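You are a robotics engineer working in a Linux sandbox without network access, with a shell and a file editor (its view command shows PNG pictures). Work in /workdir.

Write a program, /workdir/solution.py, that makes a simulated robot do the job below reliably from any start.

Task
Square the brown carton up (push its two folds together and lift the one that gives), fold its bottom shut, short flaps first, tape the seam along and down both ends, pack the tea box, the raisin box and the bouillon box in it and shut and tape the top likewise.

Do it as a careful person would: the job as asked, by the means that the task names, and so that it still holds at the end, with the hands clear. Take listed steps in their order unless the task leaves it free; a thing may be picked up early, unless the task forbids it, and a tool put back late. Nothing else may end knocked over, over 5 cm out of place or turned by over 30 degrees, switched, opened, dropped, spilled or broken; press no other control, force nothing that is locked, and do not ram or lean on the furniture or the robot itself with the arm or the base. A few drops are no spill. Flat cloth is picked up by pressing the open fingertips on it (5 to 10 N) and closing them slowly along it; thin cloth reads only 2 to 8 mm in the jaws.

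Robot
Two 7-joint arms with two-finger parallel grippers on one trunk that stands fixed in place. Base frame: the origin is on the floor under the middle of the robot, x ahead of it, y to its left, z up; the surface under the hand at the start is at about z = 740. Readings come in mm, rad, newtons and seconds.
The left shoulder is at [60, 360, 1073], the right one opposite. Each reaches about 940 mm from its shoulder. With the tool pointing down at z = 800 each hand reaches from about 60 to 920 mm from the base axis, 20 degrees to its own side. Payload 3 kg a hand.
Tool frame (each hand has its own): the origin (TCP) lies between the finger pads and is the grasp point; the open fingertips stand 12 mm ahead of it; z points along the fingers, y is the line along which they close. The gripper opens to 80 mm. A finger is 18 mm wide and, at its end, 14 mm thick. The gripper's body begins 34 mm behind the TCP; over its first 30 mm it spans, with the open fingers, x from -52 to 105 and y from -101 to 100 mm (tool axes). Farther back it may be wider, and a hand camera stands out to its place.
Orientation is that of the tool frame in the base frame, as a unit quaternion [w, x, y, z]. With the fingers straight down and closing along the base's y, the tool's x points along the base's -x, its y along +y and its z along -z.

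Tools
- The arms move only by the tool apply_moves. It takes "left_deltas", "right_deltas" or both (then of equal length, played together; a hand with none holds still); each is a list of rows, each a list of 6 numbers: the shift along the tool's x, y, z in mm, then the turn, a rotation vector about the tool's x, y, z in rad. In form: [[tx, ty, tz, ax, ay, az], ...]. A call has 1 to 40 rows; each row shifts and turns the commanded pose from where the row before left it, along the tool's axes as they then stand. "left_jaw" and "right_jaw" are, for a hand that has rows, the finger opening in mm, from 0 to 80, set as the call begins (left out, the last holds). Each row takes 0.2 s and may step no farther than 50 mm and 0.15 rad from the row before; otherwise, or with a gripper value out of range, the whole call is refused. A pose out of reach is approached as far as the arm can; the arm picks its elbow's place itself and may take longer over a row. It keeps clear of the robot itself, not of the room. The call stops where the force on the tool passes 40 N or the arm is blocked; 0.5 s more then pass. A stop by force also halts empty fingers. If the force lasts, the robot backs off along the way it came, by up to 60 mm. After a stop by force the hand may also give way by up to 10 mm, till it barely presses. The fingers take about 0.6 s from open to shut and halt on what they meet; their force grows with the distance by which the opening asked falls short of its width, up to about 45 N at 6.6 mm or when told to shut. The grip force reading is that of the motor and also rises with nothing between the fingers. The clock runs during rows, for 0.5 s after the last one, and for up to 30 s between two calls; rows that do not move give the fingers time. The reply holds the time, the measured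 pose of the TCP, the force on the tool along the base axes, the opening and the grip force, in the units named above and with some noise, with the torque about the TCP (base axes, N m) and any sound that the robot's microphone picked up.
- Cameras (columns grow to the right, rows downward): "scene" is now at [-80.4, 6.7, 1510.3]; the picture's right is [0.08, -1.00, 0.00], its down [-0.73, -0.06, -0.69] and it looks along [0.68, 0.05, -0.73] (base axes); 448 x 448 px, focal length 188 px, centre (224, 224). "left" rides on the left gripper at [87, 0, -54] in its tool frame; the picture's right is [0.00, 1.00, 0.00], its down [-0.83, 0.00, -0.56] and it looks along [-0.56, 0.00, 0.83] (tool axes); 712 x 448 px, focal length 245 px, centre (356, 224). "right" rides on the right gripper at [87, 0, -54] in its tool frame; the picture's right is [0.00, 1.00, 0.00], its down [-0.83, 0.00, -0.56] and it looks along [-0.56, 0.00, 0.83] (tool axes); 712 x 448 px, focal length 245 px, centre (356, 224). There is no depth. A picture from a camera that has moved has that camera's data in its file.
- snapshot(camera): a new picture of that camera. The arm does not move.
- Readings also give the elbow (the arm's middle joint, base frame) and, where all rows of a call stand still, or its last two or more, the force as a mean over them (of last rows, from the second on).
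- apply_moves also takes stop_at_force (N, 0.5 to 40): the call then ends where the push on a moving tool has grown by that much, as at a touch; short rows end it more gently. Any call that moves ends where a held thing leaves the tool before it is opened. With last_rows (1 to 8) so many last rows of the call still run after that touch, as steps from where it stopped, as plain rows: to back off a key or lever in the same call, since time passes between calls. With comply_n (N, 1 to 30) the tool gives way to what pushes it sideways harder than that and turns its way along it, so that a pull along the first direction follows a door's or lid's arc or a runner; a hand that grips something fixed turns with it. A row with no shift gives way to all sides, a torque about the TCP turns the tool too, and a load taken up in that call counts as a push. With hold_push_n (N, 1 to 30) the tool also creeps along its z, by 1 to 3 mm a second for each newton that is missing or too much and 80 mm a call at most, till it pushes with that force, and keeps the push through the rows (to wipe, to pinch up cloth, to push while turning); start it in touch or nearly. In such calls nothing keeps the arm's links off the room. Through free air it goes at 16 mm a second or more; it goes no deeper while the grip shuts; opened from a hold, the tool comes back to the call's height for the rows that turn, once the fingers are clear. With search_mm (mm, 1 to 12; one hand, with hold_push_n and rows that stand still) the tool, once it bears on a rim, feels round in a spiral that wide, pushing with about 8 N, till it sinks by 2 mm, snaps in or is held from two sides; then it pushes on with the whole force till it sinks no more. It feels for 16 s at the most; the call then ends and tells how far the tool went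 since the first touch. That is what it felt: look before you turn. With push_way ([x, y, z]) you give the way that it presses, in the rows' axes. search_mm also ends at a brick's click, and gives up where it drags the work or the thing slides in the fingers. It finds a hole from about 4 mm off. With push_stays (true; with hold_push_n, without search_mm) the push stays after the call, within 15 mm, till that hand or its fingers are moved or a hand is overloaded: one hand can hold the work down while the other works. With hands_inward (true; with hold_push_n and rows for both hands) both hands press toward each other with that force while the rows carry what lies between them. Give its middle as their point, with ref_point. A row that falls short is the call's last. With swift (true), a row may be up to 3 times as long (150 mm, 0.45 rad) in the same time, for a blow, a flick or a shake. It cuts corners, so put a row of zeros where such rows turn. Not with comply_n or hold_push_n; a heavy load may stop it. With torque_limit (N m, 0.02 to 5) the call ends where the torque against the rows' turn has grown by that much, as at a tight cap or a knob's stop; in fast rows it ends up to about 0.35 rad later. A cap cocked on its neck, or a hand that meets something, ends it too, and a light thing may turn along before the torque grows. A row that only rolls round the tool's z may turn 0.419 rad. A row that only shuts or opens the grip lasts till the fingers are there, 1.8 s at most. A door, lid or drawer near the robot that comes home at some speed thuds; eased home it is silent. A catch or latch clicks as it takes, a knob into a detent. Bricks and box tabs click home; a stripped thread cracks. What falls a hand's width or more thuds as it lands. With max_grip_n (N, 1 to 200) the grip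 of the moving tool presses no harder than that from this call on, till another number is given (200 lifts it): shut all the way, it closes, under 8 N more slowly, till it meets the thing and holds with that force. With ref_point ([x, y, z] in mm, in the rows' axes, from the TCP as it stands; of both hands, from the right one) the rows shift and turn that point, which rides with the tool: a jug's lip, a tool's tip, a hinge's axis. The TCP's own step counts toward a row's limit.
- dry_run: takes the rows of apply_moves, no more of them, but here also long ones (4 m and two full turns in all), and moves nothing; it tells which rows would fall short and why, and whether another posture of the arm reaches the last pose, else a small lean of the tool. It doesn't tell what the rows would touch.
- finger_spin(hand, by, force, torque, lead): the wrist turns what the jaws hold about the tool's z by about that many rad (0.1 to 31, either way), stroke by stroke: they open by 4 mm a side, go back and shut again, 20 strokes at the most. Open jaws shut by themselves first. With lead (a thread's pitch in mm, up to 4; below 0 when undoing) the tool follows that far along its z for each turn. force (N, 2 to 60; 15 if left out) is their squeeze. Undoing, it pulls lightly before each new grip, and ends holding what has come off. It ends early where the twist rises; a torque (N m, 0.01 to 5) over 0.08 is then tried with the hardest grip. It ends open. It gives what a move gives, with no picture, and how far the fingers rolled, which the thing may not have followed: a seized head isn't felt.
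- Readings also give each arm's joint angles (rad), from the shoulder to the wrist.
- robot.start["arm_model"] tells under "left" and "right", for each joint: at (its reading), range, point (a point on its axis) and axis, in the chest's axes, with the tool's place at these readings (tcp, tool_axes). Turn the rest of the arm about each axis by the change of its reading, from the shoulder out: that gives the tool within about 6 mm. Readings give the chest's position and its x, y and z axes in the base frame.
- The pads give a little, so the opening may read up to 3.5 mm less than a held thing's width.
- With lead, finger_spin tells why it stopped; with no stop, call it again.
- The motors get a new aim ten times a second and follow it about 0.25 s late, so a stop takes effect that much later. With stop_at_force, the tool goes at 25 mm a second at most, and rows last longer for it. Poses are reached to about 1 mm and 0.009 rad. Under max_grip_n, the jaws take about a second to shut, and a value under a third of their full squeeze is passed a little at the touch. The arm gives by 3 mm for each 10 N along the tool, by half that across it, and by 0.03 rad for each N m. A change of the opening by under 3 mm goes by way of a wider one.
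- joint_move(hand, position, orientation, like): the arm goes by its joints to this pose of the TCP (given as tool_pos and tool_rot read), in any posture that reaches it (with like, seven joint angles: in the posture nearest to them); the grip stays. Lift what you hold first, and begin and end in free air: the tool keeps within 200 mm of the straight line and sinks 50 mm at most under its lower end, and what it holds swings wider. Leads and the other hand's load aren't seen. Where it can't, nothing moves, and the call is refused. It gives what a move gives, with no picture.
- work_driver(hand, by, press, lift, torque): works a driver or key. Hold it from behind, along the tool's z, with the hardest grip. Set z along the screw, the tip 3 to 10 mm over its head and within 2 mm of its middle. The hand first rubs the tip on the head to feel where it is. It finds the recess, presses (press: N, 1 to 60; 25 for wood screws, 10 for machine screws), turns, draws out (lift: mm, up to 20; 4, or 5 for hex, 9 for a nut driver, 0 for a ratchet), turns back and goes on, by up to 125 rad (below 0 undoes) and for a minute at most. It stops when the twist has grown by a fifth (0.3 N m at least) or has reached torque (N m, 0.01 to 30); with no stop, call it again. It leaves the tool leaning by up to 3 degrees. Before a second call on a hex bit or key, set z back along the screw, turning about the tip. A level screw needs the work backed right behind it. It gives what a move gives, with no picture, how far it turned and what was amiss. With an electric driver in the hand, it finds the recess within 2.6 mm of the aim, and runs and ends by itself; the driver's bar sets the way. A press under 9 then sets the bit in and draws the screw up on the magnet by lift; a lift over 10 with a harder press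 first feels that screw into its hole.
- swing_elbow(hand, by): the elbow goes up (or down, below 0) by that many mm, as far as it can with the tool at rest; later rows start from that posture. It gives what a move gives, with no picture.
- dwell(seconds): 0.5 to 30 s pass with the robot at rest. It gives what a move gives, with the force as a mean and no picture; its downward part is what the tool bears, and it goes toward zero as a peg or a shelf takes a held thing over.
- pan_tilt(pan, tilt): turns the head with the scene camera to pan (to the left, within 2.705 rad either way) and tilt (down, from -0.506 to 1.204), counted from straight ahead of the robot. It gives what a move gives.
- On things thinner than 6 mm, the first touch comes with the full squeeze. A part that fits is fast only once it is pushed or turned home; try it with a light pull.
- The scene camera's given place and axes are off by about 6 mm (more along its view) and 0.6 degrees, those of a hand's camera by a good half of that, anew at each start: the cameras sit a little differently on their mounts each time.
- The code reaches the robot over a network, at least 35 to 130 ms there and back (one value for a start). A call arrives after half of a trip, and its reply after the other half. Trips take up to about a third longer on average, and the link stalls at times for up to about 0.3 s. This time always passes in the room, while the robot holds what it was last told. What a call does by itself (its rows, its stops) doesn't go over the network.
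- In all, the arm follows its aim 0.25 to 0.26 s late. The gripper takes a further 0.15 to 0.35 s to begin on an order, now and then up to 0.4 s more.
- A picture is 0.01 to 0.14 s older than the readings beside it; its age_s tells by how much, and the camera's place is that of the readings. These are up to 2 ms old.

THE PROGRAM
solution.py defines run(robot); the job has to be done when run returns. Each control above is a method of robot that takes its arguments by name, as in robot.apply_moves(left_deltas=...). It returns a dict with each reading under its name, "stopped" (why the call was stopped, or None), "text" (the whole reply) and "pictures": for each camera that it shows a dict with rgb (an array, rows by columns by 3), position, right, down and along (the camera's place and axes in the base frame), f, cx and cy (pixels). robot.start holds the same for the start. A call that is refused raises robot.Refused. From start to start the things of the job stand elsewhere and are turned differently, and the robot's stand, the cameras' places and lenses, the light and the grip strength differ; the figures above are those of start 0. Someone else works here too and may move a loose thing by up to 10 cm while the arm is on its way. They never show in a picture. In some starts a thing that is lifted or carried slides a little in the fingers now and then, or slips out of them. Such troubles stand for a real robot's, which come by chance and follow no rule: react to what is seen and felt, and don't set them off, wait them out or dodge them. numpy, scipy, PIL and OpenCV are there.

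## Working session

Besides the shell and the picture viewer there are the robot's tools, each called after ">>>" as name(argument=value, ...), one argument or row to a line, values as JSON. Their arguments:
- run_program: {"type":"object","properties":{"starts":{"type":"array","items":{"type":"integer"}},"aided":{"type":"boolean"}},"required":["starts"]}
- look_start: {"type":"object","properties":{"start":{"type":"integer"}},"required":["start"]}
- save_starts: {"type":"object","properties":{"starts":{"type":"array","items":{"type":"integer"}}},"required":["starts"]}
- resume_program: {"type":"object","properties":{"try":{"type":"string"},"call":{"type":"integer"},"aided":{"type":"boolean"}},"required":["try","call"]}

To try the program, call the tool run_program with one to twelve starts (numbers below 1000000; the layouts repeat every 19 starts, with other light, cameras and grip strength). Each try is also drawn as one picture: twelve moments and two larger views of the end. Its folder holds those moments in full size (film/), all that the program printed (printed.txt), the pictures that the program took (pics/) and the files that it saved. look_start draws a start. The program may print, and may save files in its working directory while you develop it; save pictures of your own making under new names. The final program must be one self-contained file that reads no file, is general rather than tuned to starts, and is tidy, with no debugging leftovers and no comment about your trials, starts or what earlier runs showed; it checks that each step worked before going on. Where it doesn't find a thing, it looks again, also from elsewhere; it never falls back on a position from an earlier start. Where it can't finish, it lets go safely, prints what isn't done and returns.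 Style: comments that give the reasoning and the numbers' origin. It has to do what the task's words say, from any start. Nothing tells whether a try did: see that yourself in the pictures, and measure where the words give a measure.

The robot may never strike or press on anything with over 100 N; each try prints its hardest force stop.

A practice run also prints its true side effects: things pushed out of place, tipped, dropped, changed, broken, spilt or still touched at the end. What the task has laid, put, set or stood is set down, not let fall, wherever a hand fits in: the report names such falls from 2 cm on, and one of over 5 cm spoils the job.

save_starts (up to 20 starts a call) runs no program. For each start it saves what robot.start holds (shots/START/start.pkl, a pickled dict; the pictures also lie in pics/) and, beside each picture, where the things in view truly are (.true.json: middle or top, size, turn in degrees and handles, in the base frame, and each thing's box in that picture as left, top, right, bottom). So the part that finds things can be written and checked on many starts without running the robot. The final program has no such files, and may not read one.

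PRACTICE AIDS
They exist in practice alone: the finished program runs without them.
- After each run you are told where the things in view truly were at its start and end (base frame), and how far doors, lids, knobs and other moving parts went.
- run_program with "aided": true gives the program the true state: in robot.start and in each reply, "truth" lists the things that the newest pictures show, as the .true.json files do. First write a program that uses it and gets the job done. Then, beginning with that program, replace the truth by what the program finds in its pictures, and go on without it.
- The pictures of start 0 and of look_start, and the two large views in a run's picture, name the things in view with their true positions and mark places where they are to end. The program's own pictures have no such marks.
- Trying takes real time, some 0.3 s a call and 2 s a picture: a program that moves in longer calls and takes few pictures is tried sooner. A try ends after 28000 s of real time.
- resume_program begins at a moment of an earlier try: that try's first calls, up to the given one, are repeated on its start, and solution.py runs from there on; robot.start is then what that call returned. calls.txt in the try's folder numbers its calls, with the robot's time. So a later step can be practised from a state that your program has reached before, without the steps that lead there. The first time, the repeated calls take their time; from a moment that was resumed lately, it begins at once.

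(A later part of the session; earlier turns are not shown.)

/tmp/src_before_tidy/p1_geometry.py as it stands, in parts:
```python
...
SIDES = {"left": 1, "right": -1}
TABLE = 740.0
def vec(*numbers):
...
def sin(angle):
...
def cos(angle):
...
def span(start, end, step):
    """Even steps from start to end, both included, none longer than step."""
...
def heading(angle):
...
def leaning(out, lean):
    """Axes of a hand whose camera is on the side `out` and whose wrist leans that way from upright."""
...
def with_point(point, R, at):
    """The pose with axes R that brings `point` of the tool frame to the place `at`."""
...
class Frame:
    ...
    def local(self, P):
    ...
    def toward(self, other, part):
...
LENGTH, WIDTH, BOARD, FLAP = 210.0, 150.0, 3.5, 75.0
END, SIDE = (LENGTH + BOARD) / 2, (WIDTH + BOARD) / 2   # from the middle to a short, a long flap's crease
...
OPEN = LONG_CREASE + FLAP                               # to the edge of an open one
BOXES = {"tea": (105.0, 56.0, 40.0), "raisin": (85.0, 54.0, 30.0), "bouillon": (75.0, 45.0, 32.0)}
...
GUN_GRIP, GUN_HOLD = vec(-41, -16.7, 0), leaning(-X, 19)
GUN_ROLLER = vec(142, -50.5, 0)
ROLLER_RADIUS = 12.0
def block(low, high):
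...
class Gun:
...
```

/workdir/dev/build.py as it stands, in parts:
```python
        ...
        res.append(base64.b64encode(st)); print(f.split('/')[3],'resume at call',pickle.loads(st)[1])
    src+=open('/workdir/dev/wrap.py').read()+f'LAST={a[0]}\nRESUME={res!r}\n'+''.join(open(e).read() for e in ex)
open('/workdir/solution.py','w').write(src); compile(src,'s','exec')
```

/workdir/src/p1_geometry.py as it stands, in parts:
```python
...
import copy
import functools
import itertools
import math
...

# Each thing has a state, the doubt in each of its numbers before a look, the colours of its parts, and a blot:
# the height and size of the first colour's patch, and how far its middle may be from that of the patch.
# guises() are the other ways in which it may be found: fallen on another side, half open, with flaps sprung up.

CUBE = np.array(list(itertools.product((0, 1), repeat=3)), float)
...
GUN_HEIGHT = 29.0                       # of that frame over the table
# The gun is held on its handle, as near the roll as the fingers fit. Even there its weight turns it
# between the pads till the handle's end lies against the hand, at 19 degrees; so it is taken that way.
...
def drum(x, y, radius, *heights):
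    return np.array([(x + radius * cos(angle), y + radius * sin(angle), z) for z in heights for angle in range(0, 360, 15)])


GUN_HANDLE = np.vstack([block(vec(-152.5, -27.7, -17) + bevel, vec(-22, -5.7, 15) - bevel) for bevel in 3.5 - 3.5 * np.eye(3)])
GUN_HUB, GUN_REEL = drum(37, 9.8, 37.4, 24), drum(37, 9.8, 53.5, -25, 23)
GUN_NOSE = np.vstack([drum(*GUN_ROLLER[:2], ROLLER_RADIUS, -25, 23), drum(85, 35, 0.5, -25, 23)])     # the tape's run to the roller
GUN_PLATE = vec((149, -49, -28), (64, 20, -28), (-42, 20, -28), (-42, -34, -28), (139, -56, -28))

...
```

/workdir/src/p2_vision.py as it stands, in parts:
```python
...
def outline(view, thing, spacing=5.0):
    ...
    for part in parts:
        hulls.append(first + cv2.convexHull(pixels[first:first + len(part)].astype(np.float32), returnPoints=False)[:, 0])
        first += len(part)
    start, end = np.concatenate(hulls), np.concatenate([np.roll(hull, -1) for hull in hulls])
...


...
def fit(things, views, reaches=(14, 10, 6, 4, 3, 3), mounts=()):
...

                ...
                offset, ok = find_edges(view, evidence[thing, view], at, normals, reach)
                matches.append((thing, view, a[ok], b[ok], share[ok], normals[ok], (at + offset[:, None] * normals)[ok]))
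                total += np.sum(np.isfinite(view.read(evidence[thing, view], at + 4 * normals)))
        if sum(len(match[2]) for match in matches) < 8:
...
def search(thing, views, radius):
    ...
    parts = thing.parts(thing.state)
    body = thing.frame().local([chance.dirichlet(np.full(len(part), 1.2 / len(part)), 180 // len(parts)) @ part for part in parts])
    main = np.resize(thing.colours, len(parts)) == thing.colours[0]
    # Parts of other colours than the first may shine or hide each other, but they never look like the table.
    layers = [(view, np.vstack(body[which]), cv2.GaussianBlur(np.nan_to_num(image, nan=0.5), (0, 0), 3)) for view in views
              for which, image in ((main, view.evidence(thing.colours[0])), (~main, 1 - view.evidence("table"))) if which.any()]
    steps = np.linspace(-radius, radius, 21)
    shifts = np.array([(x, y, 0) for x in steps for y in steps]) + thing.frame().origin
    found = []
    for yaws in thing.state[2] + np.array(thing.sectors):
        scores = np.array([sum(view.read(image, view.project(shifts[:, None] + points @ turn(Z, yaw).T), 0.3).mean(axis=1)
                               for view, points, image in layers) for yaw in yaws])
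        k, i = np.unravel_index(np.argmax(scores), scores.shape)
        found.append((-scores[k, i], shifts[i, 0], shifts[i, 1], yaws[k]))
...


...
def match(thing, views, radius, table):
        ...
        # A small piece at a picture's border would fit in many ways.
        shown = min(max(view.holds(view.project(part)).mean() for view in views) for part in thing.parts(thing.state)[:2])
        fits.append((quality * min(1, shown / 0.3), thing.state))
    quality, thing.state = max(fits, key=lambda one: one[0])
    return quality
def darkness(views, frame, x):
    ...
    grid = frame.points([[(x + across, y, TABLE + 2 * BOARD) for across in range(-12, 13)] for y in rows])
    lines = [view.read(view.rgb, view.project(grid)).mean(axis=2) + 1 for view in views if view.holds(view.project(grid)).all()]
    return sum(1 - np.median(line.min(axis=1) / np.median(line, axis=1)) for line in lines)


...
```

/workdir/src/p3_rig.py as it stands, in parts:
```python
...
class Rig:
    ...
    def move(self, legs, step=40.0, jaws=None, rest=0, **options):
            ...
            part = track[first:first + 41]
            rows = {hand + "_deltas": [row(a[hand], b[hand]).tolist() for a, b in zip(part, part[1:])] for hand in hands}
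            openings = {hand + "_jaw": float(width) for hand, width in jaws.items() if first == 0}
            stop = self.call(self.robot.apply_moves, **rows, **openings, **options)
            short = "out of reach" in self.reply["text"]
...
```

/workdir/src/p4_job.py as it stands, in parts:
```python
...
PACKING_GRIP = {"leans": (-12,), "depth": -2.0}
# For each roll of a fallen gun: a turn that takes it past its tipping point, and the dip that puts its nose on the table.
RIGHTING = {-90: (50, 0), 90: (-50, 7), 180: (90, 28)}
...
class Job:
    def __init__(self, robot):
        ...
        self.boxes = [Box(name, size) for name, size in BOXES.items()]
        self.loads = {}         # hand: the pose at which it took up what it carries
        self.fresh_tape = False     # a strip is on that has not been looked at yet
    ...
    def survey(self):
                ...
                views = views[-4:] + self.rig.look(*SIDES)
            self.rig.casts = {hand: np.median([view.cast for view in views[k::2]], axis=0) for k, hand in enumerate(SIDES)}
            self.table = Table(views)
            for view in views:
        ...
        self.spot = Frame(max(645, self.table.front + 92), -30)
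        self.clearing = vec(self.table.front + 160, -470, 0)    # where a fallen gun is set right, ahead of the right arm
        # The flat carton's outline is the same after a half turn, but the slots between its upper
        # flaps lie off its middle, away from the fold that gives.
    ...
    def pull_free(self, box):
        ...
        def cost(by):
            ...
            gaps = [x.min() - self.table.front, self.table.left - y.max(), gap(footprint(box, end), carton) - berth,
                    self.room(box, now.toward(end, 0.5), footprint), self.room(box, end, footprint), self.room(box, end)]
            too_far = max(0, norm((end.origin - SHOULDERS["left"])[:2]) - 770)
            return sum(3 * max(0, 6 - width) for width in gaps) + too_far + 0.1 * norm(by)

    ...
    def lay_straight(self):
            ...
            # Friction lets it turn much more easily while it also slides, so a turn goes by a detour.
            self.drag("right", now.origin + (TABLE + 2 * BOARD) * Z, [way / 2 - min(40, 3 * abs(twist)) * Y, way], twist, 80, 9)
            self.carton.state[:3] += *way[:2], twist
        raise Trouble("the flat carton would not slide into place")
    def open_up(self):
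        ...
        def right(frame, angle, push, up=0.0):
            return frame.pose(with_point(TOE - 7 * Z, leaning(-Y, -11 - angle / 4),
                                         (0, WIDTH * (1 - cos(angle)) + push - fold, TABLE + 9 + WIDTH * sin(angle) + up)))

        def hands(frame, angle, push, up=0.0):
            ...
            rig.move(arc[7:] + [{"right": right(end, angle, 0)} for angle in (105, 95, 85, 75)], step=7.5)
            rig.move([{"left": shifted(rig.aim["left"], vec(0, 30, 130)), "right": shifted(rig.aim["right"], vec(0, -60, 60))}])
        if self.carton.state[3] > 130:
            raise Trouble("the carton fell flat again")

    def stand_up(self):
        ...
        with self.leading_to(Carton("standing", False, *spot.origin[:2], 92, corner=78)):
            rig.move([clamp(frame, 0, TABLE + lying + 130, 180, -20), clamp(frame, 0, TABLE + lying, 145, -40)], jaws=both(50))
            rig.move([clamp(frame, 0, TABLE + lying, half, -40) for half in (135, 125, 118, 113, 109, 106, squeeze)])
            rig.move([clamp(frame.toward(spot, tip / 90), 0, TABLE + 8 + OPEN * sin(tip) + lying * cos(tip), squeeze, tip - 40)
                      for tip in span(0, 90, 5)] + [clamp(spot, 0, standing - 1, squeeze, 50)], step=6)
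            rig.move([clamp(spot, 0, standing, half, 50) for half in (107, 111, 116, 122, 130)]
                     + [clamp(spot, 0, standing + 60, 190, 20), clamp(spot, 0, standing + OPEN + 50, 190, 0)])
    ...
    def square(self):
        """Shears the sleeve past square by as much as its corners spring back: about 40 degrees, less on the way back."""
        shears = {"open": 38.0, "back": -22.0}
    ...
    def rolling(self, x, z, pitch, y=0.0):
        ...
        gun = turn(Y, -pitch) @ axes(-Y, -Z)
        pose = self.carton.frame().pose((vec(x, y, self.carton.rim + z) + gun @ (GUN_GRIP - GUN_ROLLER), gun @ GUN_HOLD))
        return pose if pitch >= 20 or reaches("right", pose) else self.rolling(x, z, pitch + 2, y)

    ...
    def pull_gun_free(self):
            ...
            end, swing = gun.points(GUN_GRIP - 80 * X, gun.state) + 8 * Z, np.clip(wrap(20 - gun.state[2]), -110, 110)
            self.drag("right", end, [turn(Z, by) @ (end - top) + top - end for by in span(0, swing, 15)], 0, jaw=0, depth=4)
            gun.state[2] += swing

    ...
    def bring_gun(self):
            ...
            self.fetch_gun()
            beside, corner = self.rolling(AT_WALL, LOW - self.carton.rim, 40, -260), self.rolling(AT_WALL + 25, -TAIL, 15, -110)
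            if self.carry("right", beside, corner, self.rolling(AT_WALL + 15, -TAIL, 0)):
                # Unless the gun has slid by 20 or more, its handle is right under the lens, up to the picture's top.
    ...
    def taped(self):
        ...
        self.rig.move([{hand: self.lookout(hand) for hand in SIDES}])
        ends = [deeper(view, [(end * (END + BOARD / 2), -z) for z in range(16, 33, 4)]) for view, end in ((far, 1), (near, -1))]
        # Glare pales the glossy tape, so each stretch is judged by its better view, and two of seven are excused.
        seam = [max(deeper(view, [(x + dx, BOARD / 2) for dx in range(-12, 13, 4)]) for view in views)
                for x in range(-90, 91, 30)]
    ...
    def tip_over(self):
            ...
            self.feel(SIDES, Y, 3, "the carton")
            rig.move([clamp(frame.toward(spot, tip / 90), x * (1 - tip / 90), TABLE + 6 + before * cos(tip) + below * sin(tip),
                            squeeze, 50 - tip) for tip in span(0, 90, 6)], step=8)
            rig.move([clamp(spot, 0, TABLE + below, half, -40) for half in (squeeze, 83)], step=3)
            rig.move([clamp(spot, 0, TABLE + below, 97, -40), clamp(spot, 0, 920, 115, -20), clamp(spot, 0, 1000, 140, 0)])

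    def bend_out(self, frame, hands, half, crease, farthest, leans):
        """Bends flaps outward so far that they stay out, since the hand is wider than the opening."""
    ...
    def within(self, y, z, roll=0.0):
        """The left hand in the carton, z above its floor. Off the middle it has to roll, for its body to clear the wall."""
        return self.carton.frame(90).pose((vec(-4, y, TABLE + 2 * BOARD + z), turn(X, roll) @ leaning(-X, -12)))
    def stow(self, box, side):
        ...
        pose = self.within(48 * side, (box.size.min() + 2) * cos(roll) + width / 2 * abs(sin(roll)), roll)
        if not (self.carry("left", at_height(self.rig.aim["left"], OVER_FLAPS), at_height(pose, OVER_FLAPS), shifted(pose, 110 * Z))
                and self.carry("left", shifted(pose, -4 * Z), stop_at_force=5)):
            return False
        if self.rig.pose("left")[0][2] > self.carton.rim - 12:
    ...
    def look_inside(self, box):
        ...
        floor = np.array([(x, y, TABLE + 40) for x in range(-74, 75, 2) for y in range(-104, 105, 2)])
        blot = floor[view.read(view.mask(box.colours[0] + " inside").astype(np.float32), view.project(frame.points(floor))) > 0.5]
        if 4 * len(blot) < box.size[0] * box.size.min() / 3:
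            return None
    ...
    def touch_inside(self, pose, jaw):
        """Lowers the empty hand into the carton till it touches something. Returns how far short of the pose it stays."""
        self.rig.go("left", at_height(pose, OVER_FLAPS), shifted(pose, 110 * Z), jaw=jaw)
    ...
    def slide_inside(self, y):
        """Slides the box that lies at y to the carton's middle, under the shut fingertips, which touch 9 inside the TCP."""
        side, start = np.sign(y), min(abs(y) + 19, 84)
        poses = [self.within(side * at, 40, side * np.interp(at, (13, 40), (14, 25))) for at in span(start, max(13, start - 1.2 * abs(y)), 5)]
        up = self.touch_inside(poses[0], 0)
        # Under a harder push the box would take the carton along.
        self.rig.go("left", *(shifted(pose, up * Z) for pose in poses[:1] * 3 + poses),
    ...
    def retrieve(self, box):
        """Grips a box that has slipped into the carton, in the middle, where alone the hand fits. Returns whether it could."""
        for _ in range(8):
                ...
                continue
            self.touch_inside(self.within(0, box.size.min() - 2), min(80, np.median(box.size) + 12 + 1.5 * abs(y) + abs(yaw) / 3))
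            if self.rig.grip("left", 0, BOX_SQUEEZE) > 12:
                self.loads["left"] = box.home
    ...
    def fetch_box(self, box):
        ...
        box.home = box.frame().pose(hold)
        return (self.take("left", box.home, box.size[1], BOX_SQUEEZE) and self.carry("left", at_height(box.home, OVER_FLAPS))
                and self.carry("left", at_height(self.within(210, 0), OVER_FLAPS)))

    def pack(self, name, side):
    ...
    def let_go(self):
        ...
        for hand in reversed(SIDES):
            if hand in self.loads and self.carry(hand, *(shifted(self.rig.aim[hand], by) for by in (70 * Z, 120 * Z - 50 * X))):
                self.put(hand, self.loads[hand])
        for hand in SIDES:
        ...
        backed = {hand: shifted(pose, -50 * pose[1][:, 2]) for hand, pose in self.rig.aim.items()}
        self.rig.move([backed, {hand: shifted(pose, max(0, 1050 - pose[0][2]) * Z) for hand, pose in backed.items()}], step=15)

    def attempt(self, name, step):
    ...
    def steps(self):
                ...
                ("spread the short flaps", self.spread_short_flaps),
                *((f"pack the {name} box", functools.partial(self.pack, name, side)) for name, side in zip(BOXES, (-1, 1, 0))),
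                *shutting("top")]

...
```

```bash
cd /workdir && cat > /tmp/e.py <<'E'
import sys; sys.path.insert(0,'/workdir/dev')
from ed import *
ed(1,'''# Each thing has a state, the doubt in each of its numbers before a look, the colours of its parts, and a blot:
# the height and size of the first colour's patch, and how far its middle may be from that of the patch.
# guises() are the other ways in which it may be found: fallen on another side, half open, with flaps sprung up.
''','''# The sizes below are measured on the things themselves. For being found in pictures, each thing has:
#   state, doubt   the numbers that place and shape it, and how unsure each is before a look
#   colours        those of its parts
#   blot           height and size of the first colour's patch, and how far from that the thing's middle may be
#   sectors        the ranges of headings from each of which a search keeps its best guess
#   guises()       other ways in which it may be found: fallen on another side, half open, with flaps sprung up
''','''    return np.array([(x + radius * cos(angle), y + radius * sin(angle), z) for z in heights for angle in range(0, 360, 15)])
''','''    return np.array([vec(x, y, z) + radius * heading(angle) for z in heights for angle in range(0, 360, 15)])
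''','''GUN_HANDLE = np.vstack([block(vec(-152.5, -27.7, -17) + bevel, vec(-22, -5.7, 15) - bevel) for bevel in 3.5 - 3.5 * np.eye(3)])
''','''GUN_HANDLE = np.vstack([block(vec(-152.5, -27.7, -17) + bevel, vec(-22, -5.7, 15) - bevel)
                        for bevel in 3.5 - 3.5 * np.eye(3)])
''','''GUN_NOSE = np.vstack([drum(*GUN_ROLLER[:2], ROLLER_RADIUS, -25, 23), drum(85, 35, 0.5, -25, 23)])     # the tape's run to the roller
''','''# The nose is the roller with the tape's run to it from the reel.
GUN_NOSE = np.vstack([drum(*GUN_ROLLER[:2], ROLLER_RADIUS, -25, 23), drum(85, 35, 0.5, -25, 23)])
''','as near the roll as the fingers fit','as near the reel as the fingers fit')
ed(2,'''        hulls.append(first + cv2.convexHull(pixels[first:first + len(part)].astype(np.float32), returnPoints=False)[:, 0])
''','''        hull = cv2.convexHull(pixels[first:first + len(part)].astype(np.float32), returnPoints=False)
        hulls.append(first + hull[:, 0])
''','''                matches.append((thing, view, a[ok], b[ok], share[ok], normals[ok], (at + offset[:, None] * normals)[ok]))
''','''                edge = at + offset[:, None] * normals
                matches.append((thing, view, a[ok], b[ok], share[ok], normals[ok], edge[ok]))
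''','''    body = thing.frame().local([chance.dirichlet(np.full(len(part), 1.2 / len(part)), 180 // len(parts)) @ part for part in parts])
''','''    body = thing.frame().local([chance.dirichlet(np.full(len(part), 1.2 / len(part)), 180 // len(parts)) @ part
                                for part in parts])
''','''    layers = [(view, np.vstack(body[which]), cv2.GaussianBlur(np.nan_to_num(image, nan=0.5), (0, 0), 3)) for view in views
              for which, image in ((main, view.evidence(thing.colours[0])), (~main, 1 - view.evidence("table"))) if which.any()]
''','''    layers = [(view, np.vstack(body[which]), cv2.GaussianBlur(np.nan_to_num(image, nan=0.5), (0, 0), 3))
              for view in views
              for which, image in ((main, view.evidence(thing.colours[0])), (~main, 1 - view.evidence("table")))
              if which.any()]
''','''        scores = np.array([sum(view.read(image, view.project(shifts[:, None] + points @ turn(Z, yaw).T), 0.3).mean(axis=1)
                               for view, points, image in layers) for yaw in yaws])
''','''        scores = np.array([sum(view.read(image, view.project(shifts[:, None] + points @ R.T), 0.3).mean(axis=1)
                               for view, points, image in layers) for R in (turn(Z, yaw) for yaw in yaws)])
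''','''        shown = min(max(view.holds(view.project(part)).mean() for view in views) for part in thing.parts(thing.state)[:2])
''','''        shown = min(max(view.holds(view.project(part)).mean() for view in views)
                    for part in thing.parts(thing.state)[:2])
''','''    lines = [view.read(view.rgb, view.project(grid)).mean(axis=2) + 1 for view in views if view.holds(view.project(grid)).all()]
''','''    lines = [view.read(view.rgb, view.project(grid)).mean(axis=2) + 1
             for view in views if view.holds(view.project(grid)).all()]
''')
ed(3,'''            rows = {hand + "_deltas": [row(a[hand], b[hand]).tolist() for a, b in zip(part, part[1:])] for hand in hands}
''','''            rows = {hand + "_deltas": [row(a[hand], b[hand]).tolist() for a, b in zip(part, part[1:])]
                    for hand in hands}
''')
ed(4,'# For each roll of a fallen gun: a turn that takes it past its tipping point, and the dip that puts its nose on the table.',
'# For each roll of a fallen gun: a turn that takes it past its tipping point, and the dip that puts its nose down.',
'''            self.rig.casts = {hand: np.median([view.cast for view in views[k::2]], axis=0) for k, hand in enumerate(SIDES)}
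''','''            for k, hand in enumerate(SIDES):
                self.rig.casts[hand] = np.median([view.cast for view in views[k::2]], axis=0)
''','''        self.clearing = vec(self.table.front + 160, -470, 0)    # where a fallen gun is set right, ahead of the right arm
''','''        # A fallen gun is set right ahead of the right arm, a gun's length from the carton.
        self.clearing = vec(self.table.front + 160, -470, 0)
''','''                    self.room(box, now.toward(end, 0.5), footprint), self.room(box, end, footprint), self.room(box, end)]
''','''                    self.room(box, now.toward(end, 0.5), footprint), self.room(box, end, footprint),
                    self.room(box, end)]
''','''            self.drag("right", now.origin + (TABLE + 2 * BOARD) * Z, [way / 2 - min(40, 3 * abs(twist)) * Y, way], twist, 80, 9)
''','''            detour = way / 2 - min(40, 3 * abs(twist)) * Y
            self.drag("right", now.origin + (TABLE + 2 * BOARD) * Z, [detour, way], twist, jaw=80, depth=9)
''','''            return frame.pose(with_point(TOE - 7 * Z, leaning(-Y, -11 - angle / 4),
                                         (0, WIDTH * (1 - cos(angle)) + push - fold, TABLE + 9 + WIDTH * sin(angle) + up)))
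''','''            y, z = WIDTH * (1 - cos(angle)) + push - fold, TABLE + 9 + WIDTH * sin(angle) + up
            return frame.pose(with_point(TOE - 7 * Z, leaning(-Y, -11 - angle / 4), (0, y, z)))
''','''            rig.move([{"left": shifted(rig.aim["left"], vec(0, 30, 130)), "right": shifted(rig.aim["right"], vec(0, -60, 60))}])
''','''            rig.move([{"left": shifted(rig.aim["left"], vec(0, 30, 130)),
                       "right": shifted(rig.aim["right"], vec(0, -60, 60))}])
''','''            rig.move([clamp(frame, 0, TABLE + lying + 130, 180, -20), clamp(frame, 0, TABLE + lying, 145, -40)], jaws=both(50))
''','''            rig.move([clamp(frame, 0, TABLE + lying + 130, 180, -20), clamp(frame, 0, TABLE + lying, 145, -40)],
                     jaws=both(50))
''','''            rig.move([clamp(frame.toward(spot, tip / 90), 0, TABLE + 8 + OPEN * sin(tip) + lying * cos(tip), squeeze, tip - 40)
                      for tip in span(0, 90, 5)] + [clamp(spot, 0, standing - 1, squeeze, 50)], step=6)
''','''            # The sleeve's lowest edge is kept 8 over the table while it turns.
            rig.move([clamp(frame.toward(spot, tip / 90), 0, TABLE + 8 + OPEN * sin(tip) + lying * cos(tip),
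                            squeeze, tip - 40) for tip in span(0, 90, 5)]
                     + [clamp(spot, 0, standing - 1, squeeze, 50)], step=6)
''','"""Shears the sleeve past square by as much as its corners spring back: about 40 degrees, less on the way back."""',
'"""Shears the sleeve past square by as much as its corners spring back, and corrects by what is then seen."""',
'''        pose = self.carton.frame().pose((vec(x, y, self.carton.rim + z) + gun @ (GUN_GRIP - GUN_ROLLER), gun @ GUN_HOLD))
''','''        grip = vec(x, y, self.carton.rim + z) + gun @ (GUN_GRIP - GUN_ROLLER)
        pose = self.carton.frame().pose((grip, gun @ GUN_HOLD))
''','''            self.drag("right", end, [turn(Z, by) @ (end - top) + top - end for by in span(0, swing, 15)], 0, jaw=0, depth=4)
''','''            arc = [turn(Z, by) @ (end - top) + top - end for by in span(0, swing, 15)]
            self.drag("right", end, arc, 0, jaw=0, depth=4)
''','''            beside, corner = self.rolling(AT_WALL, LOW - self.carton.rim, 40, -260), self.rolling(AT_WALL + 25, -TAIL, 15, -110)
''','''            beside = self.rolling(AT_WALL, LOW - self.carton.rim, 40, -260)
            corner = self.rolling(AT_WALL + 25, -TAIL, 15, -110)
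''','''        ends = [deeper(view, [(end * (END + BOARD / 2), -z) for z in range(16, 33, 4)]) for view, end in ((far, 1), (near, -1))]
''','''        ends = [deeper(view, [(end * (END + BOARD / 2), -z) for z in range(16, 33, 4)])
                for view, end in ((far, 1), (near, -1))]
''','''            rig.move([clamp(frame.toward(spot, tip / 90), x * (1 - tip / 90), TABLE + 6 + before * cos(tip) + below * sin(tip),
                            squeeze, 50 - tip) for tip in span(0, 90, 6)], step=8)
''','''            rig.move([clamp(frame.toward(spot, tip / 90), x * (1 - tip / 90),
                            TABLE + 6 + before * cos(tip) + below * sin(tip), squeeze, 50 - tip)
                      for tip in span(0, 90, 6)], step=8)
''','''            rig.move([clamp(spot, 0, TABLE + below, 97, -40), clamp(spot, 0, 920, 115, -20), clamp(spot, 0, 1000, 140, 0)])
''','''            rig.move([clamp(spot, 0, TABLE + below, 97, -40), clamp(spot, 0, 920, 115, -20),
                      clamp(spot, 0, 1000, 140, 0)])
''','"""The left hand in the carton, z above its floor. Off the middle it has to roll, for its body to clear the wall."""',
'"""The left hand in the carton, z above its floor. Off the middle it must roll, for its body to clear the rim."""'.replace('The left hand in the carton','The hand in the carton'),
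'''        if not (self.carry("left", at_height(self.rig.aim["left"], OVER_FLAPS), at_height(pose, OVER_FLAPS), shifted(pose, 110 * Z))
                and self.carry("left", shifted(pose, -4 * Z), stop_at_force=5)):
''','''        way = at_height(self.rig.aim["left"], OVER_FLAPS), at_height(pose, OVER_FLAPS), shifted(pose, 110 * Z)
        if not (self.carry("left", *way) and self.carry("left", shifted(pose, -4 * Z), stop_at_force=5)):
''','''        blot = floor[view.read(view.mask(box.colours[0] + " inside").astype(np.float32), view.project(frame.points(floor))) > 0.5]
''','''        mask = view.mask(box.colours[0] + " inside").astype(np.float32)
        blot = floor[view.read(mask, view.project(frame.points(floor))) > 0.5]
''','"""Lowers the empty hand into the carton till it touches something. Returns how far short of the pose it stays."""',
'"""Lowers the empty hand into the carton till it touches. Returns how far short of the pose it stays."""',
'"""Slides the box that lies at y to the carton\'s middle, under the shut fingertips, which touch 9 inside the TCP."""',
'"""Slides the box that lies at y to the carton\'s middle, under the shut fingertips."""\n        # They touch 9 inside the TCP, which cannot come nearer the middle than 13 while the hand is rolled.',
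'''        poses = [self.within(side * at, 40, side * np.interp(at, (13, 40), (14, 25))) for at in span(start, max(13, start - 1.2 * abs(y)), 5)]
''','''        poses = [self.within(side * at, 40, side * np.interp(at, (13, 40), (14, 25)))
                 for at in span(start, max(13, start - 1.2 * abs(y)), 5)]
''','"""Grips a box that has slipped into the carton, in the middle, where alone the hand fits. Returns whether it could."""',
'"""Grips a box that slipped into the carton, in the middle, where the hand fits. Returns whether it could."""',
'''            self.touch_inside(self.within(0, box.size.min() - 2), min(80, np.median(box.size) + 12 + 1.5 * abs(y) + abs(yaw) / 3))
''','''            opening = min(80, np.median(box.size) + 12 + 1.5 * abs(y) + abs(yaw) / 3)
            self.touch_inside(self.within(0, box.size.min() - 2), opening)
''','''        return (self.take("left", box.home, box.size[1], BOX_SQUEEZE) and self.carry("left", at_height(box.home, OVER_FLAPS))
''','''        return (self.take("left", box.home, box.size[1], BOX_SQUEEZE)
                and self.carry("left", at_height(box.home, OVER_FLAPS))
''','''            if hand in self.loads and self.carry(hand, *(shifted(self.rig.aim[hand], by) for by in (70 * Z, 120 * Z - 50 * X))):
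''','''            clear = [shifted(self.rig.aim[hand], by) for by in (70 * Z, 120 * Z - 50 * X)]
            if hand in self.loads and self.carry(hand, *clear):
''','''        self.rig.move([backed, {hand: shifted(pose, max(0, 1050 - pose[0][2]) * Z) for hand, pose in backed.items()}], step=15)
''','''        raised = {hand: at_height(pose, max(1050, pose[0][2])) for hand, pose in backed.items()}
        self.rig.move([backed, raised], step=15)
''','''                *((f"pack the {name} box", functools.partial(self.pack, name, side)) for name, side in zip(BOXES, (-1, 1, 0))),
''','''                ("pack the tea box", lambda: self.pack("tea", -1)),
                ("pack the raisin box", lambda: self.pack("raisin", 1)),
                ("pack the bouillon box", lambda: self.pack("bouillon", 0)),
''','''        self.loads = {}         # hand''','''        self.loads = {}             # hand''')
ed(1,'import functools\n','')
E
python3 /tmp/e.py; awk 'length>120{print substr(FILENAME,5,2)":"FNR":"$0}' src/*.py; grep -n functools src/*; python3 dev/build.py 99
```

```text
(no output)
```

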